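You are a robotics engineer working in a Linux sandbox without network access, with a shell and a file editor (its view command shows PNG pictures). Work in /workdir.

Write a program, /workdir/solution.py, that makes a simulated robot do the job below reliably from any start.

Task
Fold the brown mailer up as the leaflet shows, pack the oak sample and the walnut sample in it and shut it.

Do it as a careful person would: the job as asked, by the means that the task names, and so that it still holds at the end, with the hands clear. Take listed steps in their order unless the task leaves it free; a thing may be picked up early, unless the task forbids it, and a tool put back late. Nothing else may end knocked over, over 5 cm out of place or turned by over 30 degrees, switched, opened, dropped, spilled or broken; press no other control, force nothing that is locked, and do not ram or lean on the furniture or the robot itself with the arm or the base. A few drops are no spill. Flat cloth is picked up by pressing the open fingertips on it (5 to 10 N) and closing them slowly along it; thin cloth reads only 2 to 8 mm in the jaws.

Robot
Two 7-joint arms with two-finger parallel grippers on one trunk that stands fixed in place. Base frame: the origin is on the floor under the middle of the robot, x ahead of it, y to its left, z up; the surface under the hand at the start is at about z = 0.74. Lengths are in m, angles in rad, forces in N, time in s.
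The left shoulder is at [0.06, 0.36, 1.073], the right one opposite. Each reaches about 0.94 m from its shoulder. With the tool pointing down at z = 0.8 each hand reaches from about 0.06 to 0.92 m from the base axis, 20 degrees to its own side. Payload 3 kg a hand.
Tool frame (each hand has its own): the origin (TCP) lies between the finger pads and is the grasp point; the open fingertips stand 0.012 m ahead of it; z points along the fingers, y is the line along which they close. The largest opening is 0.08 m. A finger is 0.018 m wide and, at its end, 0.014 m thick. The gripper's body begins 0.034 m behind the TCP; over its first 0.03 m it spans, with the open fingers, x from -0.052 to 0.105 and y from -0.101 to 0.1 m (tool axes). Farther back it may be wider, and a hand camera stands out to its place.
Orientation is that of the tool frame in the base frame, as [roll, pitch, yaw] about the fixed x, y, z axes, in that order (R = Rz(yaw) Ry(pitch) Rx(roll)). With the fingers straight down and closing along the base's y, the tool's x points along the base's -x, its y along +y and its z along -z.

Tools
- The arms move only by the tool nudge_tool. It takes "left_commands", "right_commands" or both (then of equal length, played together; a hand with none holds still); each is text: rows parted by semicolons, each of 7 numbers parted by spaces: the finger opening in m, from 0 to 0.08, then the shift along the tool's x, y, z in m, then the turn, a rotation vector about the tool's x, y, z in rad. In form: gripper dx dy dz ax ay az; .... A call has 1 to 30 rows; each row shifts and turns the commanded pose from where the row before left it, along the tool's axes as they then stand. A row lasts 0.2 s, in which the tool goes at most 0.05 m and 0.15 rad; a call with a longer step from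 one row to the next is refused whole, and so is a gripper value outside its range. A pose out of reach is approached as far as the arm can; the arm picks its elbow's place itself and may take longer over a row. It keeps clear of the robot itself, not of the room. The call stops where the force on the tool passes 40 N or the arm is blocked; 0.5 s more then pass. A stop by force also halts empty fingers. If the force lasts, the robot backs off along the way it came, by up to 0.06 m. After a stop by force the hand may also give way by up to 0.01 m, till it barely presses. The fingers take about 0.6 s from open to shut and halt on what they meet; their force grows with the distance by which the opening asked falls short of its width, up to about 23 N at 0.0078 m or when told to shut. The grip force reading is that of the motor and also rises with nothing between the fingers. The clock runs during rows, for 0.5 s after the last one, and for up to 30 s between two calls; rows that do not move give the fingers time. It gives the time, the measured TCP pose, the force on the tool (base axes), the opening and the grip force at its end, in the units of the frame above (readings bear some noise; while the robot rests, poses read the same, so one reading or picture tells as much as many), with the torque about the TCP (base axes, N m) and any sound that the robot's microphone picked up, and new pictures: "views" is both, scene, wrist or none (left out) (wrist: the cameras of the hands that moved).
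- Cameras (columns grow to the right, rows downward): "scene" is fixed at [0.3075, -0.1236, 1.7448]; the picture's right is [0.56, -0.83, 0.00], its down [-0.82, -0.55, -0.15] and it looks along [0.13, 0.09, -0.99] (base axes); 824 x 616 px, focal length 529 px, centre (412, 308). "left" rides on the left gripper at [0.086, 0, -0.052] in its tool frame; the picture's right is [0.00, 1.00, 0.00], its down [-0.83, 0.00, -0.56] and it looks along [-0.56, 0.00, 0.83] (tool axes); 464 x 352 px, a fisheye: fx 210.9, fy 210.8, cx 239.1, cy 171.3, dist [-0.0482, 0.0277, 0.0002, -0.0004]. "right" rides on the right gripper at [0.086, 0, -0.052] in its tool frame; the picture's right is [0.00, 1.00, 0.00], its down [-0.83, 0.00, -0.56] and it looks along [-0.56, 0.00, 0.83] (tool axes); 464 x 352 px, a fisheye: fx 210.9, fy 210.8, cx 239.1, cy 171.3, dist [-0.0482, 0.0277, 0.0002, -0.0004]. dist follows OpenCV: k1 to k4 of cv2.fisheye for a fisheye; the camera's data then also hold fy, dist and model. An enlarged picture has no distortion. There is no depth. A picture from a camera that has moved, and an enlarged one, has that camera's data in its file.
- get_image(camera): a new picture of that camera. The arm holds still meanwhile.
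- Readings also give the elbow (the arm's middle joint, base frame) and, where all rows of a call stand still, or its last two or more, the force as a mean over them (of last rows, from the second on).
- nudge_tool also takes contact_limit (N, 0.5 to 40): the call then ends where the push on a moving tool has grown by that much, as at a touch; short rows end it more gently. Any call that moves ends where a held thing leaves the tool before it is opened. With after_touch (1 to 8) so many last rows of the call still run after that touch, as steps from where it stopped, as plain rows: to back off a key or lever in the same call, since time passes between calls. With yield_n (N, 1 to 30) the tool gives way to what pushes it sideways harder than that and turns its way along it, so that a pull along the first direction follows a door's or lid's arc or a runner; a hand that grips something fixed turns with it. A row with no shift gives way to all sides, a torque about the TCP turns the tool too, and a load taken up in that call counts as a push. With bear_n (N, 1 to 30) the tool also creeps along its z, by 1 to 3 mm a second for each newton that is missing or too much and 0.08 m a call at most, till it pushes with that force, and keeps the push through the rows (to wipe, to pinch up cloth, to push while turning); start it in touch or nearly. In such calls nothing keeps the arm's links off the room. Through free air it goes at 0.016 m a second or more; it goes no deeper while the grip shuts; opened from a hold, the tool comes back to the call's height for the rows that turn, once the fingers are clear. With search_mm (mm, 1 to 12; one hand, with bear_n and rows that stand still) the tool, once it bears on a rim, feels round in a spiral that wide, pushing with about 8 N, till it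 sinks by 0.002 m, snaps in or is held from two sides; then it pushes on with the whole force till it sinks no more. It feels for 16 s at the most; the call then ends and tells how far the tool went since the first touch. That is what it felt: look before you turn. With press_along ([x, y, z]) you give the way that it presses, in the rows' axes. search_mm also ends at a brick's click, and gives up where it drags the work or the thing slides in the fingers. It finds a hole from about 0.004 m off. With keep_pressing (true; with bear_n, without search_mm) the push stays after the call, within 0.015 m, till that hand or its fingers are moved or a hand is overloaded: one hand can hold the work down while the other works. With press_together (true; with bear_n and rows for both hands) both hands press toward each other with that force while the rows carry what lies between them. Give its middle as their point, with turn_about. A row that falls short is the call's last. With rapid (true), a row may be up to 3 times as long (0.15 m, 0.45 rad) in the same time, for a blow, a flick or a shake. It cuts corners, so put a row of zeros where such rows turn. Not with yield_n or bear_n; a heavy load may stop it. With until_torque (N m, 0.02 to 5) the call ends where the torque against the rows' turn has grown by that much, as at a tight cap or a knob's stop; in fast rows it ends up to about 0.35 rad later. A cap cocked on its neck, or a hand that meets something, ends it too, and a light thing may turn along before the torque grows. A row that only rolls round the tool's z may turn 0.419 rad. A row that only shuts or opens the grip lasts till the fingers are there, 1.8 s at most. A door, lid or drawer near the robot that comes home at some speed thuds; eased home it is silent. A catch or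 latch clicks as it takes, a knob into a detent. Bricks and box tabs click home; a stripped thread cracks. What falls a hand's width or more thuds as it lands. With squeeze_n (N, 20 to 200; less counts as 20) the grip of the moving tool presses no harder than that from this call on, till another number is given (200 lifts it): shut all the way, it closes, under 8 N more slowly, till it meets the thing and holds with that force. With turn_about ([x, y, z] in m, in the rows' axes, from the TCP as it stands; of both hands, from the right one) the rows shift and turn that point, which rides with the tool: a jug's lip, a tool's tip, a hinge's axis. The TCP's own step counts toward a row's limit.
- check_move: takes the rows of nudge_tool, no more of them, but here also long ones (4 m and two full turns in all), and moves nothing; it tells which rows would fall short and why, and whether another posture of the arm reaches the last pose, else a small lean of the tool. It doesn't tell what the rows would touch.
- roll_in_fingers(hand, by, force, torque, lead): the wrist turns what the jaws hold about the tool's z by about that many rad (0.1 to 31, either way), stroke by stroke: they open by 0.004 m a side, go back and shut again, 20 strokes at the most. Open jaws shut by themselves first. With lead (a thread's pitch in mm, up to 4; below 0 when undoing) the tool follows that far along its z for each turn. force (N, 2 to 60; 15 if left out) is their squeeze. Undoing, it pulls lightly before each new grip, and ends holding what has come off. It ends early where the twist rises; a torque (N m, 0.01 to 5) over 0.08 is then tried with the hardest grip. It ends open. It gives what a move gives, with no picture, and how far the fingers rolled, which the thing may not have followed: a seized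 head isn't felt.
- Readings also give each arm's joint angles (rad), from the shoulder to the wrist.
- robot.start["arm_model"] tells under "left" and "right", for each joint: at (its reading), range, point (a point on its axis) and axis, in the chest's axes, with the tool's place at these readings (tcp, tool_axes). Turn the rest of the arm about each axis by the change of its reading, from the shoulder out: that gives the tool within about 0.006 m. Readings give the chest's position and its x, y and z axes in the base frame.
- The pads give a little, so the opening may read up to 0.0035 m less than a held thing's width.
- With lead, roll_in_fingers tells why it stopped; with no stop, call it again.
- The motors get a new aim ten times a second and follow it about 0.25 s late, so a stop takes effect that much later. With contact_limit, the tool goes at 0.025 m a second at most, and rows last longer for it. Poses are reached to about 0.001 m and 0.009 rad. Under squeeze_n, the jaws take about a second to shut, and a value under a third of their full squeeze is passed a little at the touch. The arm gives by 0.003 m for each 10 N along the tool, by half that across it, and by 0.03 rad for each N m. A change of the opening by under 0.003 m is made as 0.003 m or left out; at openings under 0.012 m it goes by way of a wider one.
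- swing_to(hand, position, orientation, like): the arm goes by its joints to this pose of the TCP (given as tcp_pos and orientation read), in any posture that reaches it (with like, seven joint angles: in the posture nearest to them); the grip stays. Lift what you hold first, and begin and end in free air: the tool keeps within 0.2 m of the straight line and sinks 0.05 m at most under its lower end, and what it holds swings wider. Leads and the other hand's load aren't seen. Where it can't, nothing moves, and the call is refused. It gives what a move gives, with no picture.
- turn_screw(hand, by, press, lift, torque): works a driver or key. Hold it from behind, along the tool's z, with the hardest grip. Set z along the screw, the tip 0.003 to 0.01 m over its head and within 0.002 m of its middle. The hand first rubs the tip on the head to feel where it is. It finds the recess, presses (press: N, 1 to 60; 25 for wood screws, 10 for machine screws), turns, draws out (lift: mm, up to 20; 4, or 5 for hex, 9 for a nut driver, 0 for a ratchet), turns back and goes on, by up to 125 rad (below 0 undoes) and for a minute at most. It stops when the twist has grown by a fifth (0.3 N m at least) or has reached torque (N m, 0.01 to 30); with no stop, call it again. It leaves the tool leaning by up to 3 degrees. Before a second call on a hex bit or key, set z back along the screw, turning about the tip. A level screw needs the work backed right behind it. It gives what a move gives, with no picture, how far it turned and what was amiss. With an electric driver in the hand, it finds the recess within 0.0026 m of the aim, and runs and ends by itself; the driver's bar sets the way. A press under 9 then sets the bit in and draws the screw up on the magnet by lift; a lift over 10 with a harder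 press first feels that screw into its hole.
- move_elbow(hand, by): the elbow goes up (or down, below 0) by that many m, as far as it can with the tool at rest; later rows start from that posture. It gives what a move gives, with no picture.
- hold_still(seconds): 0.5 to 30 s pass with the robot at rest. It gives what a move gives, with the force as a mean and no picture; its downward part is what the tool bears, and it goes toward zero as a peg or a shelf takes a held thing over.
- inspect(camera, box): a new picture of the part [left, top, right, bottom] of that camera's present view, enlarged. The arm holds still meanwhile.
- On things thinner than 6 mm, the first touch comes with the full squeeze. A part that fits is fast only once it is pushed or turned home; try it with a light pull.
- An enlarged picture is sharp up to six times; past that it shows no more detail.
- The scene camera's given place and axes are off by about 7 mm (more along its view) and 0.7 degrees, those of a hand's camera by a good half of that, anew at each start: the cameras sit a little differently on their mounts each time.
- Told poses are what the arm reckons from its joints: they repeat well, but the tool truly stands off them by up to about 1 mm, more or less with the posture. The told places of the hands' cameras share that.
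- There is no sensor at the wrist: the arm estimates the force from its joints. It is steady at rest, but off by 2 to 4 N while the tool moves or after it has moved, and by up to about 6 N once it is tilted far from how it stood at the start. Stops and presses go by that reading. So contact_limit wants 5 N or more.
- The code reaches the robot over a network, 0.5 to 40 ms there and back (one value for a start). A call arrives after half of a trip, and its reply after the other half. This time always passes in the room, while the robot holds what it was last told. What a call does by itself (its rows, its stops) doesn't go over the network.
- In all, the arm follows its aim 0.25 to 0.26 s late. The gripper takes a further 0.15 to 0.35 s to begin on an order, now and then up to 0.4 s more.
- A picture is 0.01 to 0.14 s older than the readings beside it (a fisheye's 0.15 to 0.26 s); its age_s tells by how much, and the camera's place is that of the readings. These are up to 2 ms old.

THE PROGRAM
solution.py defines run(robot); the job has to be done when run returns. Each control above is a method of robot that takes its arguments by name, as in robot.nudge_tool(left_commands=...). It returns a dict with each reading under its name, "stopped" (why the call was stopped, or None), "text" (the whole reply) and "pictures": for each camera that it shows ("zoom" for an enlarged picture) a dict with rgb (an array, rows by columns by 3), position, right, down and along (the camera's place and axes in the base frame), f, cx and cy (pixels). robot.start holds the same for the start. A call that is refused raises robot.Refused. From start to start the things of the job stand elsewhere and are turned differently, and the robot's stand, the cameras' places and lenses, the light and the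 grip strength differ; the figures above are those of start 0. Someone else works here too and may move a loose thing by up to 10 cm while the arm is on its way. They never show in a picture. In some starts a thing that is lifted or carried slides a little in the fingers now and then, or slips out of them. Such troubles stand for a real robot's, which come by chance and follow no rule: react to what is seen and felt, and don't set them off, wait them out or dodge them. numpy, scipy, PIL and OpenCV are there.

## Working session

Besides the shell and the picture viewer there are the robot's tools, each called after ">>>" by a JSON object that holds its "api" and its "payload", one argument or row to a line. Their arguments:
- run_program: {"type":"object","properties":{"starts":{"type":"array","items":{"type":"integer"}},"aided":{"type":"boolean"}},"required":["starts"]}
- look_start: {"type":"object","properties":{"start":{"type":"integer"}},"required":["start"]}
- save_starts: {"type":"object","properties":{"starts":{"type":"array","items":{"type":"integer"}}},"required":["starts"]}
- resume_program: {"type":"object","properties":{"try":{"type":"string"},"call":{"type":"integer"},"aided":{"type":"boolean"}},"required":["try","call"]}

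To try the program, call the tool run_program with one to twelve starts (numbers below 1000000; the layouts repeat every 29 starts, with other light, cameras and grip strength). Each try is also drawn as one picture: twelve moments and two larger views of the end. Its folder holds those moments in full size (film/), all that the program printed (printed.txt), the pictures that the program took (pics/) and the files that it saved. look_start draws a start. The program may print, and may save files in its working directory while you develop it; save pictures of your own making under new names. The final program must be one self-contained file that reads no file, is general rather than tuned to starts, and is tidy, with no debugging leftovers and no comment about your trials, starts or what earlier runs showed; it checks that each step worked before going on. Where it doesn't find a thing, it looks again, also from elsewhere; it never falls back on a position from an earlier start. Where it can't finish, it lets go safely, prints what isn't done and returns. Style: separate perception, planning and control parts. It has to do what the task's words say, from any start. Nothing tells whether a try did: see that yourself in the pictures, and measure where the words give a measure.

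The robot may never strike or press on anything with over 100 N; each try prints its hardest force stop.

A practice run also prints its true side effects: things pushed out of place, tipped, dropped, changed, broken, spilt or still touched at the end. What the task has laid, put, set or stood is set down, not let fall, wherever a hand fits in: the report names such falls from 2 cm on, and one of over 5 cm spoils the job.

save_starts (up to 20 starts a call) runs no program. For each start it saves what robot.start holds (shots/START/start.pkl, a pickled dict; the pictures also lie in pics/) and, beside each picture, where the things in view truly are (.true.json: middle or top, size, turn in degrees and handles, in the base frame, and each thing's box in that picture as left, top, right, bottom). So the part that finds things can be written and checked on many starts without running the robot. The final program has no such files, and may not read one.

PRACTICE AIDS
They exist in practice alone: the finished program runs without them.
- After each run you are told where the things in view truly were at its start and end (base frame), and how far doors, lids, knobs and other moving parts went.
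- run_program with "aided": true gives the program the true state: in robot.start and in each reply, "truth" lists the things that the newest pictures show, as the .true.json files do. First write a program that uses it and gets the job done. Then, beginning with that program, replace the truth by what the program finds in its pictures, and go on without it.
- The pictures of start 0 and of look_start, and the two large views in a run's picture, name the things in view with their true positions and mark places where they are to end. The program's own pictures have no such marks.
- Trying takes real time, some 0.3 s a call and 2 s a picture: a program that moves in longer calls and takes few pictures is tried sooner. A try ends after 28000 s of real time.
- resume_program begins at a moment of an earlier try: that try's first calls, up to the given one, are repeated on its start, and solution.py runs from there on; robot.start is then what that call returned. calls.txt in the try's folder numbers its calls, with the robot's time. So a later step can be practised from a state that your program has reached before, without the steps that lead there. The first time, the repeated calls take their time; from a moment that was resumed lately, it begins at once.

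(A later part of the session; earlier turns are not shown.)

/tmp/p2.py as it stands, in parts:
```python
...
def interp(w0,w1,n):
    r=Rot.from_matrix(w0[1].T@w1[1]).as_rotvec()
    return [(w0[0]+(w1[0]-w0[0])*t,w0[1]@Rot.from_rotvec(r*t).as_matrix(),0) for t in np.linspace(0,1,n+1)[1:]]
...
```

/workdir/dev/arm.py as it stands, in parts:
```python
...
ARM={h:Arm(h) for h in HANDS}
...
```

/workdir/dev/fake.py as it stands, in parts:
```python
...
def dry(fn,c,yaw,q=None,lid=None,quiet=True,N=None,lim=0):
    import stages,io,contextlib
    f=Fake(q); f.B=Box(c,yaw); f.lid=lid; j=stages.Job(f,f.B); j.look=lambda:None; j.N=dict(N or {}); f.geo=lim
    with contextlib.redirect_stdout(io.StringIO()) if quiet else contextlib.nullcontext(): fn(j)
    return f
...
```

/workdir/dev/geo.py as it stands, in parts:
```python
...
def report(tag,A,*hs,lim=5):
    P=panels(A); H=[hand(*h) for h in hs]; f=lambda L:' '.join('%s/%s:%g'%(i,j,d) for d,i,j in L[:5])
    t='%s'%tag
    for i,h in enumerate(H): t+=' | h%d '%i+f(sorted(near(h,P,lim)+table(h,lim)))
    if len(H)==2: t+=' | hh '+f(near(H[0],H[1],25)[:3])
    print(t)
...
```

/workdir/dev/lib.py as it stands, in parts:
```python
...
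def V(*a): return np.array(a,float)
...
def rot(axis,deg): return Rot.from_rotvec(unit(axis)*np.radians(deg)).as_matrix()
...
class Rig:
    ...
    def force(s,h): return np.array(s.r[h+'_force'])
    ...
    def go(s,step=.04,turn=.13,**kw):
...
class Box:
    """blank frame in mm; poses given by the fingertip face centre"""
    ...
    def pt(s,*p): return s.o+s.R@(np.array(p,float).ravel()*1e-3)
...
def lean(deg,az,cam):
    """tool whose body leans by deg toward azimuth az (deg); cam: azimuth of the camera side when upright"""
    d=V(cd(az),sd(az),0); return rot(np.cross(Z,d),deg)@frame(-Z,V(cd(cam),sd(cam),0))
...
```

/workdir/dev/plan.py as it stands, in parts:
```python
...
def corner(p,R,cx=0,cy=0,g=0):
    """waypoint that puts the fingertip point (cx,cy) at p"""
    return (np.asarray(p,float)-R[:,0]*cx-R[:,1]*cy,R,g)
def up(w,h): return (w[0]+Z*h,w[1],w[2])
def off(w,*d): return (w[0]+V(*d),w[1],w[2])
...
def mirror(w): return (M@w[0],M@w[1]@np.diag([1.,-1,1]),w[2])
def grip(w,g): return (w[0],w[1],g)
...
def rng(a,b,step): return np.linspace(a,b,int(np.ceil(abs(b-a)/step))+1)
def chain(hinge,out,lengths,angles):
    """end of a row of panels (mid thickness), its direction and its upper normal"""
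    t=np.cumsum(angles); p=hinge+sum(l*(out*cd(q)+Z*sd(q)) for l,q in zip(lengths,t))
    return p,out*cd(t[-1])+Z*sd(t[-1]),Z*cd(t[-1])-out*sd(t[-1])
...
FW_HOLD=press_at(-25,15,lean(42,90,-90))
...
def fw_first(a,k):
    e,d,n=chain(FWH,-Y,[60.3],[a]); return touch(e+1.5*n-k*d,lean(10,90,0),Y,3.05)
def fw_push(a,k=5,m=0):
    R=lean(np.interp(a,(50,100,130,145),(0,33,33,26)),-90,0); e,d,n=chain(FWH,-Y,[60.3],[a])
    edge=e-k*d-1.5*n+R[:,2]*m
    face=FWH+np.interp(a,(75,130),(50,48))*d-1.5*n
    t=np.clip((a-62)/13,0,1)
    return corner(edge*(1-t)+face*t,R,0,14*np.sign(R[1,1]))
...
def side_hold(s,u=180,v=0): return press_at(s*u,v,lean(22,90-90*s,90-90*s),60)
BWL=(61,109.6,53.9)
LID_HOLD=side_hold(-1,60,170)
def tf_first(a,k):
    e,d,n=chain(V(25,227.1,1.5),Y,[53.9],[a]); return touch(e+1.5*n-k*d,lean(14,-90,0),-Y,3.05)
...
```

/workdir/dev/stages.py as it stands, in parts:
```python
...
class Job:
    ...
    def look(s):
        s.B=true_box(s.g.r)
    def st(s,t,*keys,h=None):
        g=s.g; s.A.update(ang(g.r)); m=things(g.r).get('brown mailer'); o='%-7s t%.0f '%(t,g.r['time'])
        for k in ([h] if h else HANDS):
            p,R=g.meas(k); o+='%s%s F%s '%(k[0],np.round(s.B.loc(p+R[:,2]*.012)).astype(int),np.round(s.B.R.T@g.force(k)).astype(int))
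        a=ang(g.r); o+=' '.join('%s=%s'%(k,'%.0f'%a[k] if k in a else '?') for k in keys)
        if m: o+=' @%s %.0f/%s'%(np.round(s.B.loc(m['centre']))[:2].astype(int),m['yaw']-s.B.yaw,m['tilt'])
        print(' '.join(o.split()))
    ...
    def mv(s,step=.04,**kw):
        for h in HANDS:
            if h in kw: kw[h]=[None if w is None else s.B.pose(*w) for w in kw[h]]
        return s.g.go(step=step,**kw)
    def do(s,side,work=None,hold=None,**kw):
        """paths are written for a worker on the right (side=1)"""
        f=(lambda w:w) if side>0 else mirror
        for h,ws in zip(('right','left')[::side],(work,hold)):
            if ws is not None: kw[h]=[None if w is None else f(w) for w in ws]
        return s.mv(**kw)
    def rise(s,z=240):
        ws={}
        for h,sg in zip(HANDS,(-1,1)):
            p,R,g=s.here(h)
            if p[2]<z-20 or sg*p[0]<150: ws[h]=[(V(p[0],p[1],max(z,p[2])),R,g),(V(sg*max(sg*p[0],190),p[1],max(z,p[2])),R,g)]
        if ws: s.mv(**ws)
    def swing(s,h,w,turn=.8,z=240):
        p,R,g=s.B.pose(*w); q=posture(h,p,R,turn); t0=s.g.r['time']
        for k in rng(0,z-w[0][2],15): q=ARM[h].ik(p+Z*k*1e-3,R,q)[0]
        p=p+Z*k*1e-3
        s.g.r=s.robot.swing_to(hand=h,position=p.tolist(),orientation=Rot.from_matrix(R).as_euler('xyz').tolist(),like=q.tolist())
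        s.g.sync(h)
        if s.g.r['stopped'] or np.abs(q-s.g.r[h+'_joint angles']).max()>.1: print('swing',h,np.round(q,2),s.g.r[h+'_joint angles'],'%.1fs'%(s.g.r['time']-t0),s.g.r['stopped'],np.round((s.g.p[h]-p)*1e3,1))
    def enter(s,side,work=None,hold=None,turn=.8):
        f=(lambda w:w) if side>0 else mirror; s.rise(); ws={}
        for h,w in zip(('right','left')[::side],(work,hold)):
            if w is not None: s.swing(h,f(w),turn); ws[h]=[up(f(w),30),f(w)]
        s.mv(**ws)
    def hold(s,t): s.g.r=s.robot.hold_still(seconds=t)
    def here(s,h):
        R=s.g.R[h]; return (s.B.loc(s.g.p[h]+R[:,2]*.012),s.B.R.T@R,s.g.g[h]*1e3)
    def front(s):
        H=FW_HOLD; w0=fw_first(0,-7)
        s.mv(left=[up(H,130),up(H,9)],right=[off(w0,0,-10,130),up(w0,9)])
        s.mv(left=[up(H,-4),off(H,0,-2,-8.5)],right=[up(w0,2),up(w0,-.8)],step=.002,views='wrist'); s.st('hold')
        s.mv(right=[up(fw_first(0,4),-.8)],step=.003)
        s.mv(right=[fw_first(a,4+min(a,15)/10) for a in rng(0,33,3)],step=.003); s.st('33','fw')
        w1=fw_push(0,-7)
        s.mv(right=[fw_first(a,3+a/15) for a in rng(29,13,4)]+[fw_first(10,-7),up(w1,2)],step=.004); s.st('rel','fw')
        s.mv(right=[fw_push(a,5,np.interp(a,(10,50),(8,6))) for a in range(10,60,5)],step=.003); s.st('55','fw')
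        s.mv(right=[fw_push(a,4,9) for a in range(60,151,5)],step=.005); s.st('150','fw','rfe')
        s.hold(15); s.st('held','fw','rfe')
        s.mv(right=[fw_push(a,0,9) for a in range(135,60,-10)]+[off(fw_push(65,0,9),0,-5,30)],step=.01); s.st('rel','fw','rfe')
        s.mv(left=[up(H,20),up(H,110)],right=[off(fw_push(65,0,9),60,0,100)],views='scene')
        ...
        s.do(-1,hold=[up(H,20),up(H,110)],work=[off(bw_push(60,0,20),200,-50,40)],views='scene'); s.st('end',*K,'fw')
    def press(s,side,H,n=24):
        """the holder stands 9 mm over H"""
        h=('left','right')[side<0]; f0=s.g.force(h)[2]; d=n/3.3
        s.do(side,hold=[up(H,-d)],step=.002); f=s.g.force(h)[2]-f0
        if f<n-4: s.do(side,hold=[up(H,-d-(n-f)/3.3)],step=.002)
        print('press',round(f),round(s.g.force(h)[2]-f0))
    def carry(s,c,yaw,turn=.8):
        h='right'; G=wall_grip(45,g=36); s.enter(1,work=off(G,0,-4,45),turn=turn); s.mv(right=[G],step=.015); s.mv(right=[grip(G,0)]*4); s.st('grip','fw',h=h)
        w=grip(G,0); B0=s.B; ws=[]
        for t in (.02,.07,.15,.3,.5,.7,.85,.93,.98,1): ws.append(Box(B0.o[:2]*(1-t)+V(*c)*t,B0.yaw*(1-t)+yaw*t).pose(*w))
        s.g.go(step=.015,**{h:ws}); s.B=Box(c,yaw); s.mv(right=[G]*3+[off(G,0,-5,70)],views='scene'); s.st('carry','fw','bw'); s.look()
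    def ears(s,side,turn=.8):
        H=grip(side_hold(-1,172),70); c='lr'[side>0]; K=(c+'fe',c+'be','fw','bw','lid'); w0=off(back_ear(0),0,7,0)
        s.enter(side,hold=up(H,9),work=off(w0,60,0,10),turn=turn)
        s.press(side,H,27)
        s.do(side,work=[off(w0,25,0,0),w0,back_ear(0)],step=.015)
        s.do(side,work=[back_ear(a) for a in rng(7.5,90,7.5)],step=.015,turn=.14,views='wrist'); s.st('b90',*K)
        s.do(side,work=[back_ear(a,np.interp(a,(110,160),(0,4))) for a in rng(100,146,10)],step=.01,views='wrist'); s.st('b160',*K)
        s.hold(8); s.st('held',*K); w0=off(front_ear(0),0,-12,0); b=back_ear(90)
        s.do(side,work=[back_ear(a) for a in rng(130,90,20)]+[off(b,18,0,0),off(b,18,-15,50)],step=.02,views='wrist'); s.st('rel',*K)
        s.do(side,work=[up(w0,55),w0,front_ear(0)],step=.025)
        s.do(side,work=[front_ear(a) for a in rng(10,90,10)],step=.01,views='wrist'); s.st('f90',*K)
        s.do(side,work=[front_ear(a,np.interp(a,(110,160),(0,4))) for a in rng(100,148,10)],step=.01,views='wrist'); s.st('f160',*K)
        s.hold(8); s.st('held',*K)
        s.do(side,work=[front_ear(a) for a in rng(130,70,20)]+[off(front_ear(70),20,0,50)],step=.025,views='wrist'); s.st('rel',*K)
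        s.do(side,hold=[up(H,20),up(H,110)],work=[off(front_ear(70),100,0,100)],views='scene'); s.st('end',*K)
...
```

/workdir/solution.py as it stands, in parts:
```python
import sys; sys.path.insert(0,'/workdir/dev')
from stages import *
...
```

```bash
cd /workdir; cat >> dev/plan.py <<'E'
def bw_push(a,k=0,m=10,t0=18,u0=-40):
    b=np.interp(a,(0,15,110,140,160),(0,13,13,6,0)); c=t0+np.interp(a,(0,15,110,140),(0,9,9,0)); u=np.interp(a,(15,70),(u0,15))
    lam=np.interp(a,(20,70,140,165),(0,25,25,12)); R=rot(Y,np.interp(a,(15,60),(0,12)))@lean(lam,90,-90)
    if a<=90:
        e,d,n=chain(V(u,56.5,1.5),Y,BWL,(a,b,c)); w=np.clip((a+b+c+lam-75)/15,0,1)
        p=e-1.5*n-k*Y+m*((1-w)*lean(lam,90,-90)[:,2]-w*d)
    else:
        r=224.5-m-np.interp(a,(90,135,160),(0,110,148))
        e,d,n=chain(V(u,56.5,1.5),Y,(min(r,61),np.clip(r-61,0,109.6),max(0,r-170.6)),(a,b,c)); p=e-1.5*n
    return corner(p,R,9,np.interp(a,(100,130),(0,14*np.sign(-R[2,1]))))
def fw_second(a,k=0,m=12,u=20):
    R=lean(np.interp(a,(25,60,140,160),(14,22,22,10)),-90,-90); e,d,n=chain(V(u,-56.5,1.5),-Y,[60.3],[a]); w=np.clip((a-50)/15,0,1)
    return corner(e-1.5*n+k*Y+m*((1-w)*R[:,2]-w*d),R,-9,0)
E
python3 - <<'E'
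s=open('/workdir/dev/stages.py').read()
a=s.index("    def front(s):"); b=s.index("    def press(s,")
s=s[:a]+'''    def drag(s,c,yaw,h='right',n=12):
        sg=1 if h=='right' else -1; B0=s.B; B1=Box(c,yaw); dy=(yaw-B0.yaw+180)%360-180; P=V(0,40,3); p0=B0.pt(P); p1=B1.pt(P); d=(p0+p1)/2-ARM[h].P[0]
        cam=np.degrees(np.arctan2(d[1],d[0]))+180+45*sg-dy/2-B0.yaw; H=(P,lean(0,0,cam),80)
        s.rise(); s.swing(h,H,.3); s.mv(**{h:[up(H,30),up(H,9)]}); s.press(h,H,n); p,R=s.g.p[h],s.g.R[h]; s.st('down',h=h)
        k=int(max(np.linalg.norm(p1-p0)/.006,abs(dy)/3,4)); ts=np.linspace(0,1,k+1)[1:]
        s.g.go(**{h:[(p+(p1-p0)*t,rot(Z,dy*t)@R) for t in ts]}); s.B=B1; s.st('end',h=h); s.mv(**{h:[up(H,10),up(H,120)]},views='scene'); s.st('drag'); s.look()
    def front_lip(s):
        H=FW_HOLD; w0=fw_first(0,-7)
        s.enter(1,hold=up(H,9),work=up(w0,9),turn=.5); s.press('left',H,24)
        s.mv(left=[None,off(s.here('left'),0,-2,0)],right=[up(w0,2),up(w0,-.8)],step=.002,views='wrist'); s.st('hold')
        s.mv(right=[up(fw_first(0,4),-.8)],step=.003)
        s.mv(right=[fw_first(a,4+min(a,15)/10) for a in rng(0,33,3)],step=.003); s.st('33','fw')
        w1=fw_push(0,-7)
        s.mv(right=[fw_first(a,3+a/15) for a in rng(29,13,4)]+[fw_first(10,-7),up(w1,2)],step=.004); s.st('rel','fw')
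        s.mv(right=[fw_push(a,5,np.interp(a,(10,50),(8,6))) for a in range(10,60,5)],step=.003); s.st('55','fw')
        s.mv(right=[fw_push(a,3,7) for a in (45,35,28)]+[fw_push(24,-8,7)],step=.008,views='wrist'); s.st('rel','fw')
        s.mv(left=[up(H,20),up(H,110)],right=[up(fw_push(24,-8,7),110)],views='scene'); s.look()
    def tuck(s):
        H=LID_HOLD; w0=tf_first(0,-7)
        s.enter(-1,hold=up(H,9),work=off(w0,0,-40,100),turn=.3)
        s.do(-1,work=[off(w0,0,-15,40),up(w0,9)]); s.press('right',mirror(H),24)
        s.do(-1,hold=[None,off(mirror(s.here('right')),0,2,0)],work=[up(w0,2),up(w0,-.8)],step=.002,views='wrist'); s.st('hold')
        s.do(-1,work=[up(tf_first(0,4),-.8)],step=.003)
        s.do(-1,work=[tf_first(a,4+min(a,15)/10) for a in rng(0,45,3)],step=.003); s.st('45','tf','lid')
        s.do(-1,work=[tf_first(a,3+a/20) for a in rng(41,17,4)]+[tf_first(14,-7)],step=.004); s.st('rel','tf','lid')
        s.do(-1,hold=[up(H,10),up(H,90)],work=[off(tf_first(14,-7),0,0,20),off(tf_first(14,-7),0,-20,80)],views='wrist'); s.look()
    def back(s,top=165):
        H=grip(side_hold(-1,175),70); w0=bw_push(0,-8,15); K=('bw','lid','tf','row','fw')
        s.enter(-1,hold=up(H,9),work=off(w0,0,-40,100),turn=.5); s.do(-1,work=[off(w0,0,-15,45),up(w0,20),up(w0,9)]); s.press('right',mirror(H),27)
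        s.do(-1,work=[w0],step=.002,views='wrist'); s.st('hold',*K)
        s.do(-1,work=[bw_push(0,3,15)]+[bw_push(a,3,15) for a in (1,2,3,5)],step=.004); s.st('5',*K)
        s.do(-1,work=[bw_push(a,np.interp(a,(5,12),(3,0)),15) for a in (7,9,12,15,20,25,30)],step=.01); s.st('30',*K)
        s.do(-1,work=[bw_push(a,0,np.interp(a,(30,60),(15,20))) for a in range(35,101,5)],step=.015,views='scene'); s.st('100',*K)
        s.do(-1,work=[bw_push(a,0,20) for a in rng(104,top,4)],step=.012,views='scene'); s.st('top',*K,'lbe')
        s.hold(8); s.st('held',*K,'lbe')
        s.do(-1,work=[bw_push(a,0,20) for a in rng(top-5,80,8)]+[off(bw_push(80,0,20),0,10,50)],step=.025,views='scene'); s.st('rel',*K,'lbe')
    def front(s,top=160):
        K=('fw','bw','lfe'); w0=fw_second(26,-10); s.look()
        s.do(-1,work=[(V(60,60,275),s.here('left')[1]*1,0),(V(60,-150,275),w0[1],0),off(w0,0,-20,60),w0],step=.04); s.st('at',*K)
        s.do(-1,work=[fw_second(a,np.interp(a,(26,55),(3,0))) for a in rng(26,70,4)],step=.006,views='wrist'); s.st('70',*K)
        s.do(-1,work=[fw_second(a) for a in rng(76,top,6)],step=.008,views='wrist'); s.st('top',*K)
        s.hold(8); s.st('held',*K)
        s.do(-1,work=[fw_second(a) for a in rng(top-10,75,10)]+[off(fw_second(75),0,-10,40)],step=.015,views='wrist'); s.st('rel',*K)
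        s.do(-1,hold=[up(mirror(s.here('right')),25)],views='scene'); s.st('end',*K)
'''+s[b:]
a=s.index("    def press(s,"); b=s.index("    def carry(")
s=s[:a]+'''    def press(s,h,H,n=24):
        """the hand stands 9 mm over H"""
        f0=s.g.force(h)[2]; d=n/3.3
        s.mv(**{h:[up(H,-d)]},step=.002); f=s.g.force(h)[2]-f0
        if 2<f<n-4: s.mv(**{h:[up(H,-d-(n-f)/3.3)]},step=.002)
        print('press',round(f),round(s.g.force(h)[2]-f0))
'''+s[b:]
s=s.replace("s.press(side,H,27)","s.press(('left','right')[side<0],H if side>0 else mirror(H),27)")
s=s.replace("(V(60,60,275),s.here('left')[1]*1,0)","(V(60,60,275),mirror(s.here('left'))[1],0)")
open('/workdir/dev/stages.py','w').write(s)
E
cat > /tmp/p3.py <<'E'
import sys; sys.path.insert(0,'/workdir/dev')
from fake import *
import geo
for c in ((.37,.05),(.40,.10),(.45,.05),(.45,.15),(.40,.2)):
    print(c)
    f=dry(lambda j:j.front_lip(),c,-90); print(' lip ',f.worst)
    f=dry(lambda j:j.tuck(),c,-90); print(' tuck',f.worst)
    f=dry(lambda j:(j.back(),j.front()),c,-90); print(' back',f.worst)
H=mirror(grip(side_hold(-1,175),70))
for a in (30,60,90,110,130,150,165): geo.report('bw%d'%a,dict(bw=a,lid=np.interp(a,(0,15,110,140,160),(0,13,13,6,0)),tf=18,fw=27),mirror(bw_push(a,0,20)),H)
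for a in (26,40,60,90,120,140,160): geo.report('fw%d'%a,dict(bw=98,tf=16,fw=a),mirror(fw_second(a)),H)
E
python3 /tmp/p3.py
```

```text
(0.37, 0.05)
 lip  {'lim': (0.34, 'r4', 12), 'gap': (113, 'hub', 'l6', 8), 'lid': (999,), 'err': (0, 'r', 12), 'trunk': (999,)}
 tuck {'lim': (0.73, 'r6', 6), 'gap': (60, 'l7', 'l7', 4), 'lid': (999,), 'err': (0, 'r', 11), 'trunk': (999,)}
 back {'lim': (0.0, 'l3', 16), 'gap': (125, 'l6', 'plate', 16), 'lid': (999,), 'err': (12, 'l', 18), 'trunk': (999,)}
(0.4, 0.1)
 lip  {'lim': (0.52, 'r4', 12), 'gap': (108, 'hub', 'l6', 8), 'lid': (999,), 'err': (0, 'r', 12), 'trunk': (999,)}
 tuck {'lim': (0.72, 'l4', 1), 'gap': (60, 'l7', 'l7', 4), 'lid': (999,), 'err': (0, 'r', 11), 'trunk': (999,)}
 back {'lim': (0.0, 'l4', 14), 'gap': (79, 'hub', 'plate', 18), 'lid': (999,), 'err': (29, 'l', 14), 'trunk': (999,)}
(0.45, 0.05)
 lip  {'lim': (0.47, 'r4', 12), 'gap': (112, 'hub', 'l6', 8), 'lid': (999,), 'err': (0, 'r', 12), 'trunk': (999,)}
 tuck {'lim': (0.75, 'l2', 7), 'gap': (60, 'l7', 'l7', 4), 'lid': (999,), 'err': (0, 'r', 11), 'trunk': (999,)}
 back {'lim': (0.02, 'l3', 16), 'gap': (112, 'l6', 'plate', 16), 'lid': (999,), 'err': (0, 'r', 19), 'trunk': (999,)}
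(0.45, 0.15)
 lip  {'lim': (0.71, 'l4', 1), 'gap': (96, 'fore', 'l7', 4), 'lid': (999,), 'err': (0, 'r', 12), 'trunk': (999,)}
 tuck {'lim': (0.71, 'l4', 1), 'gap': (60, 'l7', 'l7', 4), 'lid': (999,), 'err': (0, 'r', 11), 'trunk': (999,)}
 back {'lim': (0.0, 'l4', 14), 'gap': (147, 'l6', 'hub', 16), 'lid': (999,), 'err': (50, 'l', 14), 'trunk': (999,)}
(0.4, 0.2)
 lip  {'lim': (0.71, 'l4', 1), 'gap': (77, 'fore', 'l7', 4), 'lid': (999,), 'err': (0, 'r', 12), 'trunk': (999,)}
 tuck {'lim': (0.71, 'l4', 1), 'gap': (60, 'l7', 'l7', 4), 'lid': (999,), 'err': (0, 'r', 11), 'trunk': (999,)}
 back {'lim': (0.0, 'l2', 14), 'gap': (159, 'l6', 'hub', 16), 'lid': (999,), 'err': (451, 'l', 14), 'trunk': (999,)}Traceback (most recent call last):
  File "/tmp/p3.py", line 9, in <module>
    H=mirror(grip(side_hold(-1,175),70))
      ^^^^^^
NameError: name 'mirror' is not defined
```

```bash
cd /workdir; ls; ls dev; wc -l dev/*.py; cat dev/lib.py
```

```text
dev
pics
runs
shots
solution.py
start0
__pycache__
arm.py
fake.py
geo.py
lay.py
lib.py
mont.py
plan.py
rect.py
stages.py
   40 dev/arm.py
   57 dev/fake.py
   91 dev/geo.py
   12 dev/lay.py
  113 dev/lib.py
   11 dev/mont.py
   87 dev/plan.py
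   13 dev/rect.py
  137 dev/stages.py
  561 total
import numpy as np, cv2
from scipy.spatial.transform import Rotation as Rot
np.set_printoptions(precision=4,suppress=True,linewidth=200)
def V(*a): return np.array(a,float)
def unit(v):
    v=np.asarray(v,float); return v/np.linalg.norm(v)
def rot(axis,deg): return Rot.from_rotvec(unit(axis)*np.radians(deg)).as_matrix()
X,Y,Z=np.eye(3)
def frame(z,x):
    z=unit(z); x=unit(np.asarray(x,float)-z*np.dot(x,z)); return np.c_[x,np.cross(z,x),z]
HANDS=('left','right')
class Rig:
    def __init__(s,robot):
        s.strict=True; s.robot=robot; s.r=robot.start; s.p={}; s.R={}; s.g={}
        for h in HANDS:
            s.sync(h); s.g[h]=float(np.clip(s.r[h+'_gripper_width'],0,.08))
            if s.g[h]<.004: s.g[h]=0.
    def meas(s,h):
        return np.array(s.r[h+'_tcp_pos'],float),Rot.from_euler('xyz',s.r[h+'_orientation']).as_matrix()
    def sync(s,h): s.p[h],s.R[h]=s.meas(h)
    def force(s,h): return np.array(s.r[h+'_force'])
    def rows(s,ways,step=.04,turn=.13):
        """ways: hand-> list of (p,R,g); None keeps"""
        n=max(len(w) for w in ways.values()); out={h:[] for h in ways}
        cur={h:(s.p[h],s.R[h],s.g[h]) for h in ways}
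        for i in range(n):
            nxt={}; k=1
            for h,w in ways.items():
                t=w[i] if i<len(w) and w[i] is not None else (None,None,None)
                t=tuple(t)+(None,)*(3-len(t))
                nxt[h]=tuple(c if a is None else a for a,c in zip(t,cur[h]))
                k=max(k,np.linalg.norm(nxt[h][0]-cur[h][0])/step,Rot.from_matrix(cur[h][1].T@nxt[h][1]).magnitude()/turn)
            k=int(np.ceil(k-1e-9))
            for h in ways:
                p0,R0,g0=cur[h]; p1,R1,g1=nxt[h]; w=Rot.from_matrix(R0.T@R1).as_rotvec()
                for j in range(1,k+1):
                    out[h].append((p0+(p1-p0)*j/k,R0@Rot.from_rotvec(w*j/k).as_matrix(),g1))
            cur=nxt
        return out
    def text(s,h,poses):
        p,R=s.p[h],s.R[h]; t=[]
        for q,Q,g in poses:
            t.append(' '.join('%.6f'%a for a in [g,*(R.T@(q-p)),*Rot.from_matrix(R.T@Q).as_rotvec()])); p,R=q,Q
        return ';'.join(t)
    def go(s,step=.04,turn=.13,**kw):
        ways={h:kw.pop(h) for h in HANDS if h in kw}
        rows=s.rows(ways,step,turn); n=len(next(iter(rows.values())))
        views=kw.pop('views',None)
        for i in range(0,n,30):
            a={h+'_commands':s.text(h,rows[h][i:i+30]) for h in rows}
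            if views and i+30>=n: a['views']=views
            s.r=s.robot.nudge_tool(**a,**kw)
            for h in rows: s.p[h],s.R[h],s.g[h]=rows[h][i:i+30][-1]
            notes=[l for l in s.r['text'].split('\n') if not l.startswith(('time','left_','right_','chest','left joints','right joints','truth','stops so'))]
            if notes and not s.r['stopped']: print('NOTE',notes)
            if any('out of reach' in l for l in notes): raise SystemExit
            for h in rows:
                if np.linalg.norm(s.meas(h)[0]-s.p[h])>.012 and not s.r['stopped'] and not kw: print('SHORT',h,(s.meas(h)[0]-s.p[h])*1e3)
            if s.r['stopped']:
                print('STOP',s.r['stopped'][:110])
                for h in HANDS: s.sync(h)
                if s.strict and 'contact_limit' not in kw: s.show('at stop'); print(angles(s.r)); raise SystemExit
                return s.r['stopped']
            if 'bear_n' in kw or 'yield_n' in kw:
                for h in rows: s.sync(h)
    def show(s,tag='',hands=HANDS):
        t='%-10s t=%.1f'%(tag,s.r['time'])
        for h in hands:
            p,R=s.meas(h)
            t+=' | %s z%.4f err(mm)%s a%.3f F%s w%.4f'%(h[0],p[2],np.round((p-s.p[h])*1e3,1),Rot.from_matrix(R.T@s.R[h]).magnitude(),s.force(h),s.r[h+'_gripper_width'])
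        print(t)
def things(r):
    t=r.get('truth',[])
    if isinstance(t,dict): t=t.get('things',t)
    return {a['name']:a for a in t}
def angles(r):
    sh=lambda k:''.join(w[0] for w in k.split()[2:]) if k!='brown mailer lid' else 'lid'
    T=things(r); m=T.get('brown mailer')
    return ' '.join('%s=%.0f'%(sh(k),a['now']) for k,a in sorted(T.items()) if 'now' in a and 'mailer' in k)+(' @%s %s tilt %s'%(m['centre'],m['yaw'],m['tilt']) if m else '')
class Box:
    """blank frame in mm; poses given by the fingertip face centre"""
    def __init__(s,c,yaw,z=.7403):
        s.o=V(c[0],c[1],z); s.R=rot(Z,yaw); s.yaw=yaw
    def pt(s,*p): return s.o+s.R@(np.array(p,float).ravel()*1e-3)
    def pose(s,tip,R,g=None):
        R=s.R@R; return (s.pt(*tip)-R[:,2]*.012,R,None if g is None else g*1e-3)
    def loc(s,p): return s.R.T@(np.asarray(p)-s.o)*1e3
def box_from_truth(r):
    T=things(r); c=np.array(T['brown mailer']['centre']); yaw=T['brown mailer']['yaw']
    return Box(c,yaw)
def sd(a): return np.sin(np.radians(a))
def cd(a): return np.cos(np.radians(a))
def ang(r):
    sh=lambda k:''.join(w[0] for w in k.split()[2:]) if k!='brown mailer lid' else 'lid'
    return {sh(k):a['now'] for k,a in things(r).items() if 'now' in a and 'mailer' in k}
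def check(g,**ways):
    return g.robot.check_move(**{h+'_commands':g.text(h,[(w[0],w[1],0.) for w in ws]) for h,ws in ways.items()})
def lean(deg,az,cam):
    """tool whose body leans by deg toward azimuth az (deg); cam: azimuth of the camera side when upright"""
    d=V(cd(az),sd(az),0); return rot(np.cross(Z,d),deg)@frame(-Z,V(cd(cam),sd(cam),0))
PIV={'front wall':(0,-56.5),'back wall':(0,56.5),'left outer wall':(-93.3,0),'right outer wall':(93.3,0)}
FLAT={'lid':(0,117.5),'tuck flap':(0,227.1),'left wall top':(-154.3,0),'right wall top':(154.3,0),'left inner wall':(-161.1,0),'right inner wall':(161.1,0),
 'left back ear':(-89.8,87.8),'right back ear':(89.8,87.8),'left front ear':(-89.8,-87.8),'right front ear':(89.8,-87.8),'left lid wing':(-82,170.8),'right lid wing':(82,170.8)}
def true_box(r):
    T=things(r); m=T['brown mailer']; a=[(0,0)]; b=[m['centre'][:2]]
    for k,p in {**PIV,**FLAT}.items():
        t=T.get('brown mailer '+k)
        if t and (k in PIV or t['pivot'][2]<.7425): a.append(p); b.append(t['pivot'][:2])
    a=np.array(a)*1e-3; b=np.array(b)
    if len(a)<3: return Box(m['centre'],m['yaw'])
    A=a-a.mean(0); Bm=b-b.mean(0)
    yaw=np.degrees(np.arctan2((A[:,0]*Bm[:,1]-A[:,1]*Bm[:,0]).sum(),(A*Bm).sum()))
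    return Box(b.mean(0)-rot(Z,yaw)[:2,:2]@a.mean(0),yaw)
```

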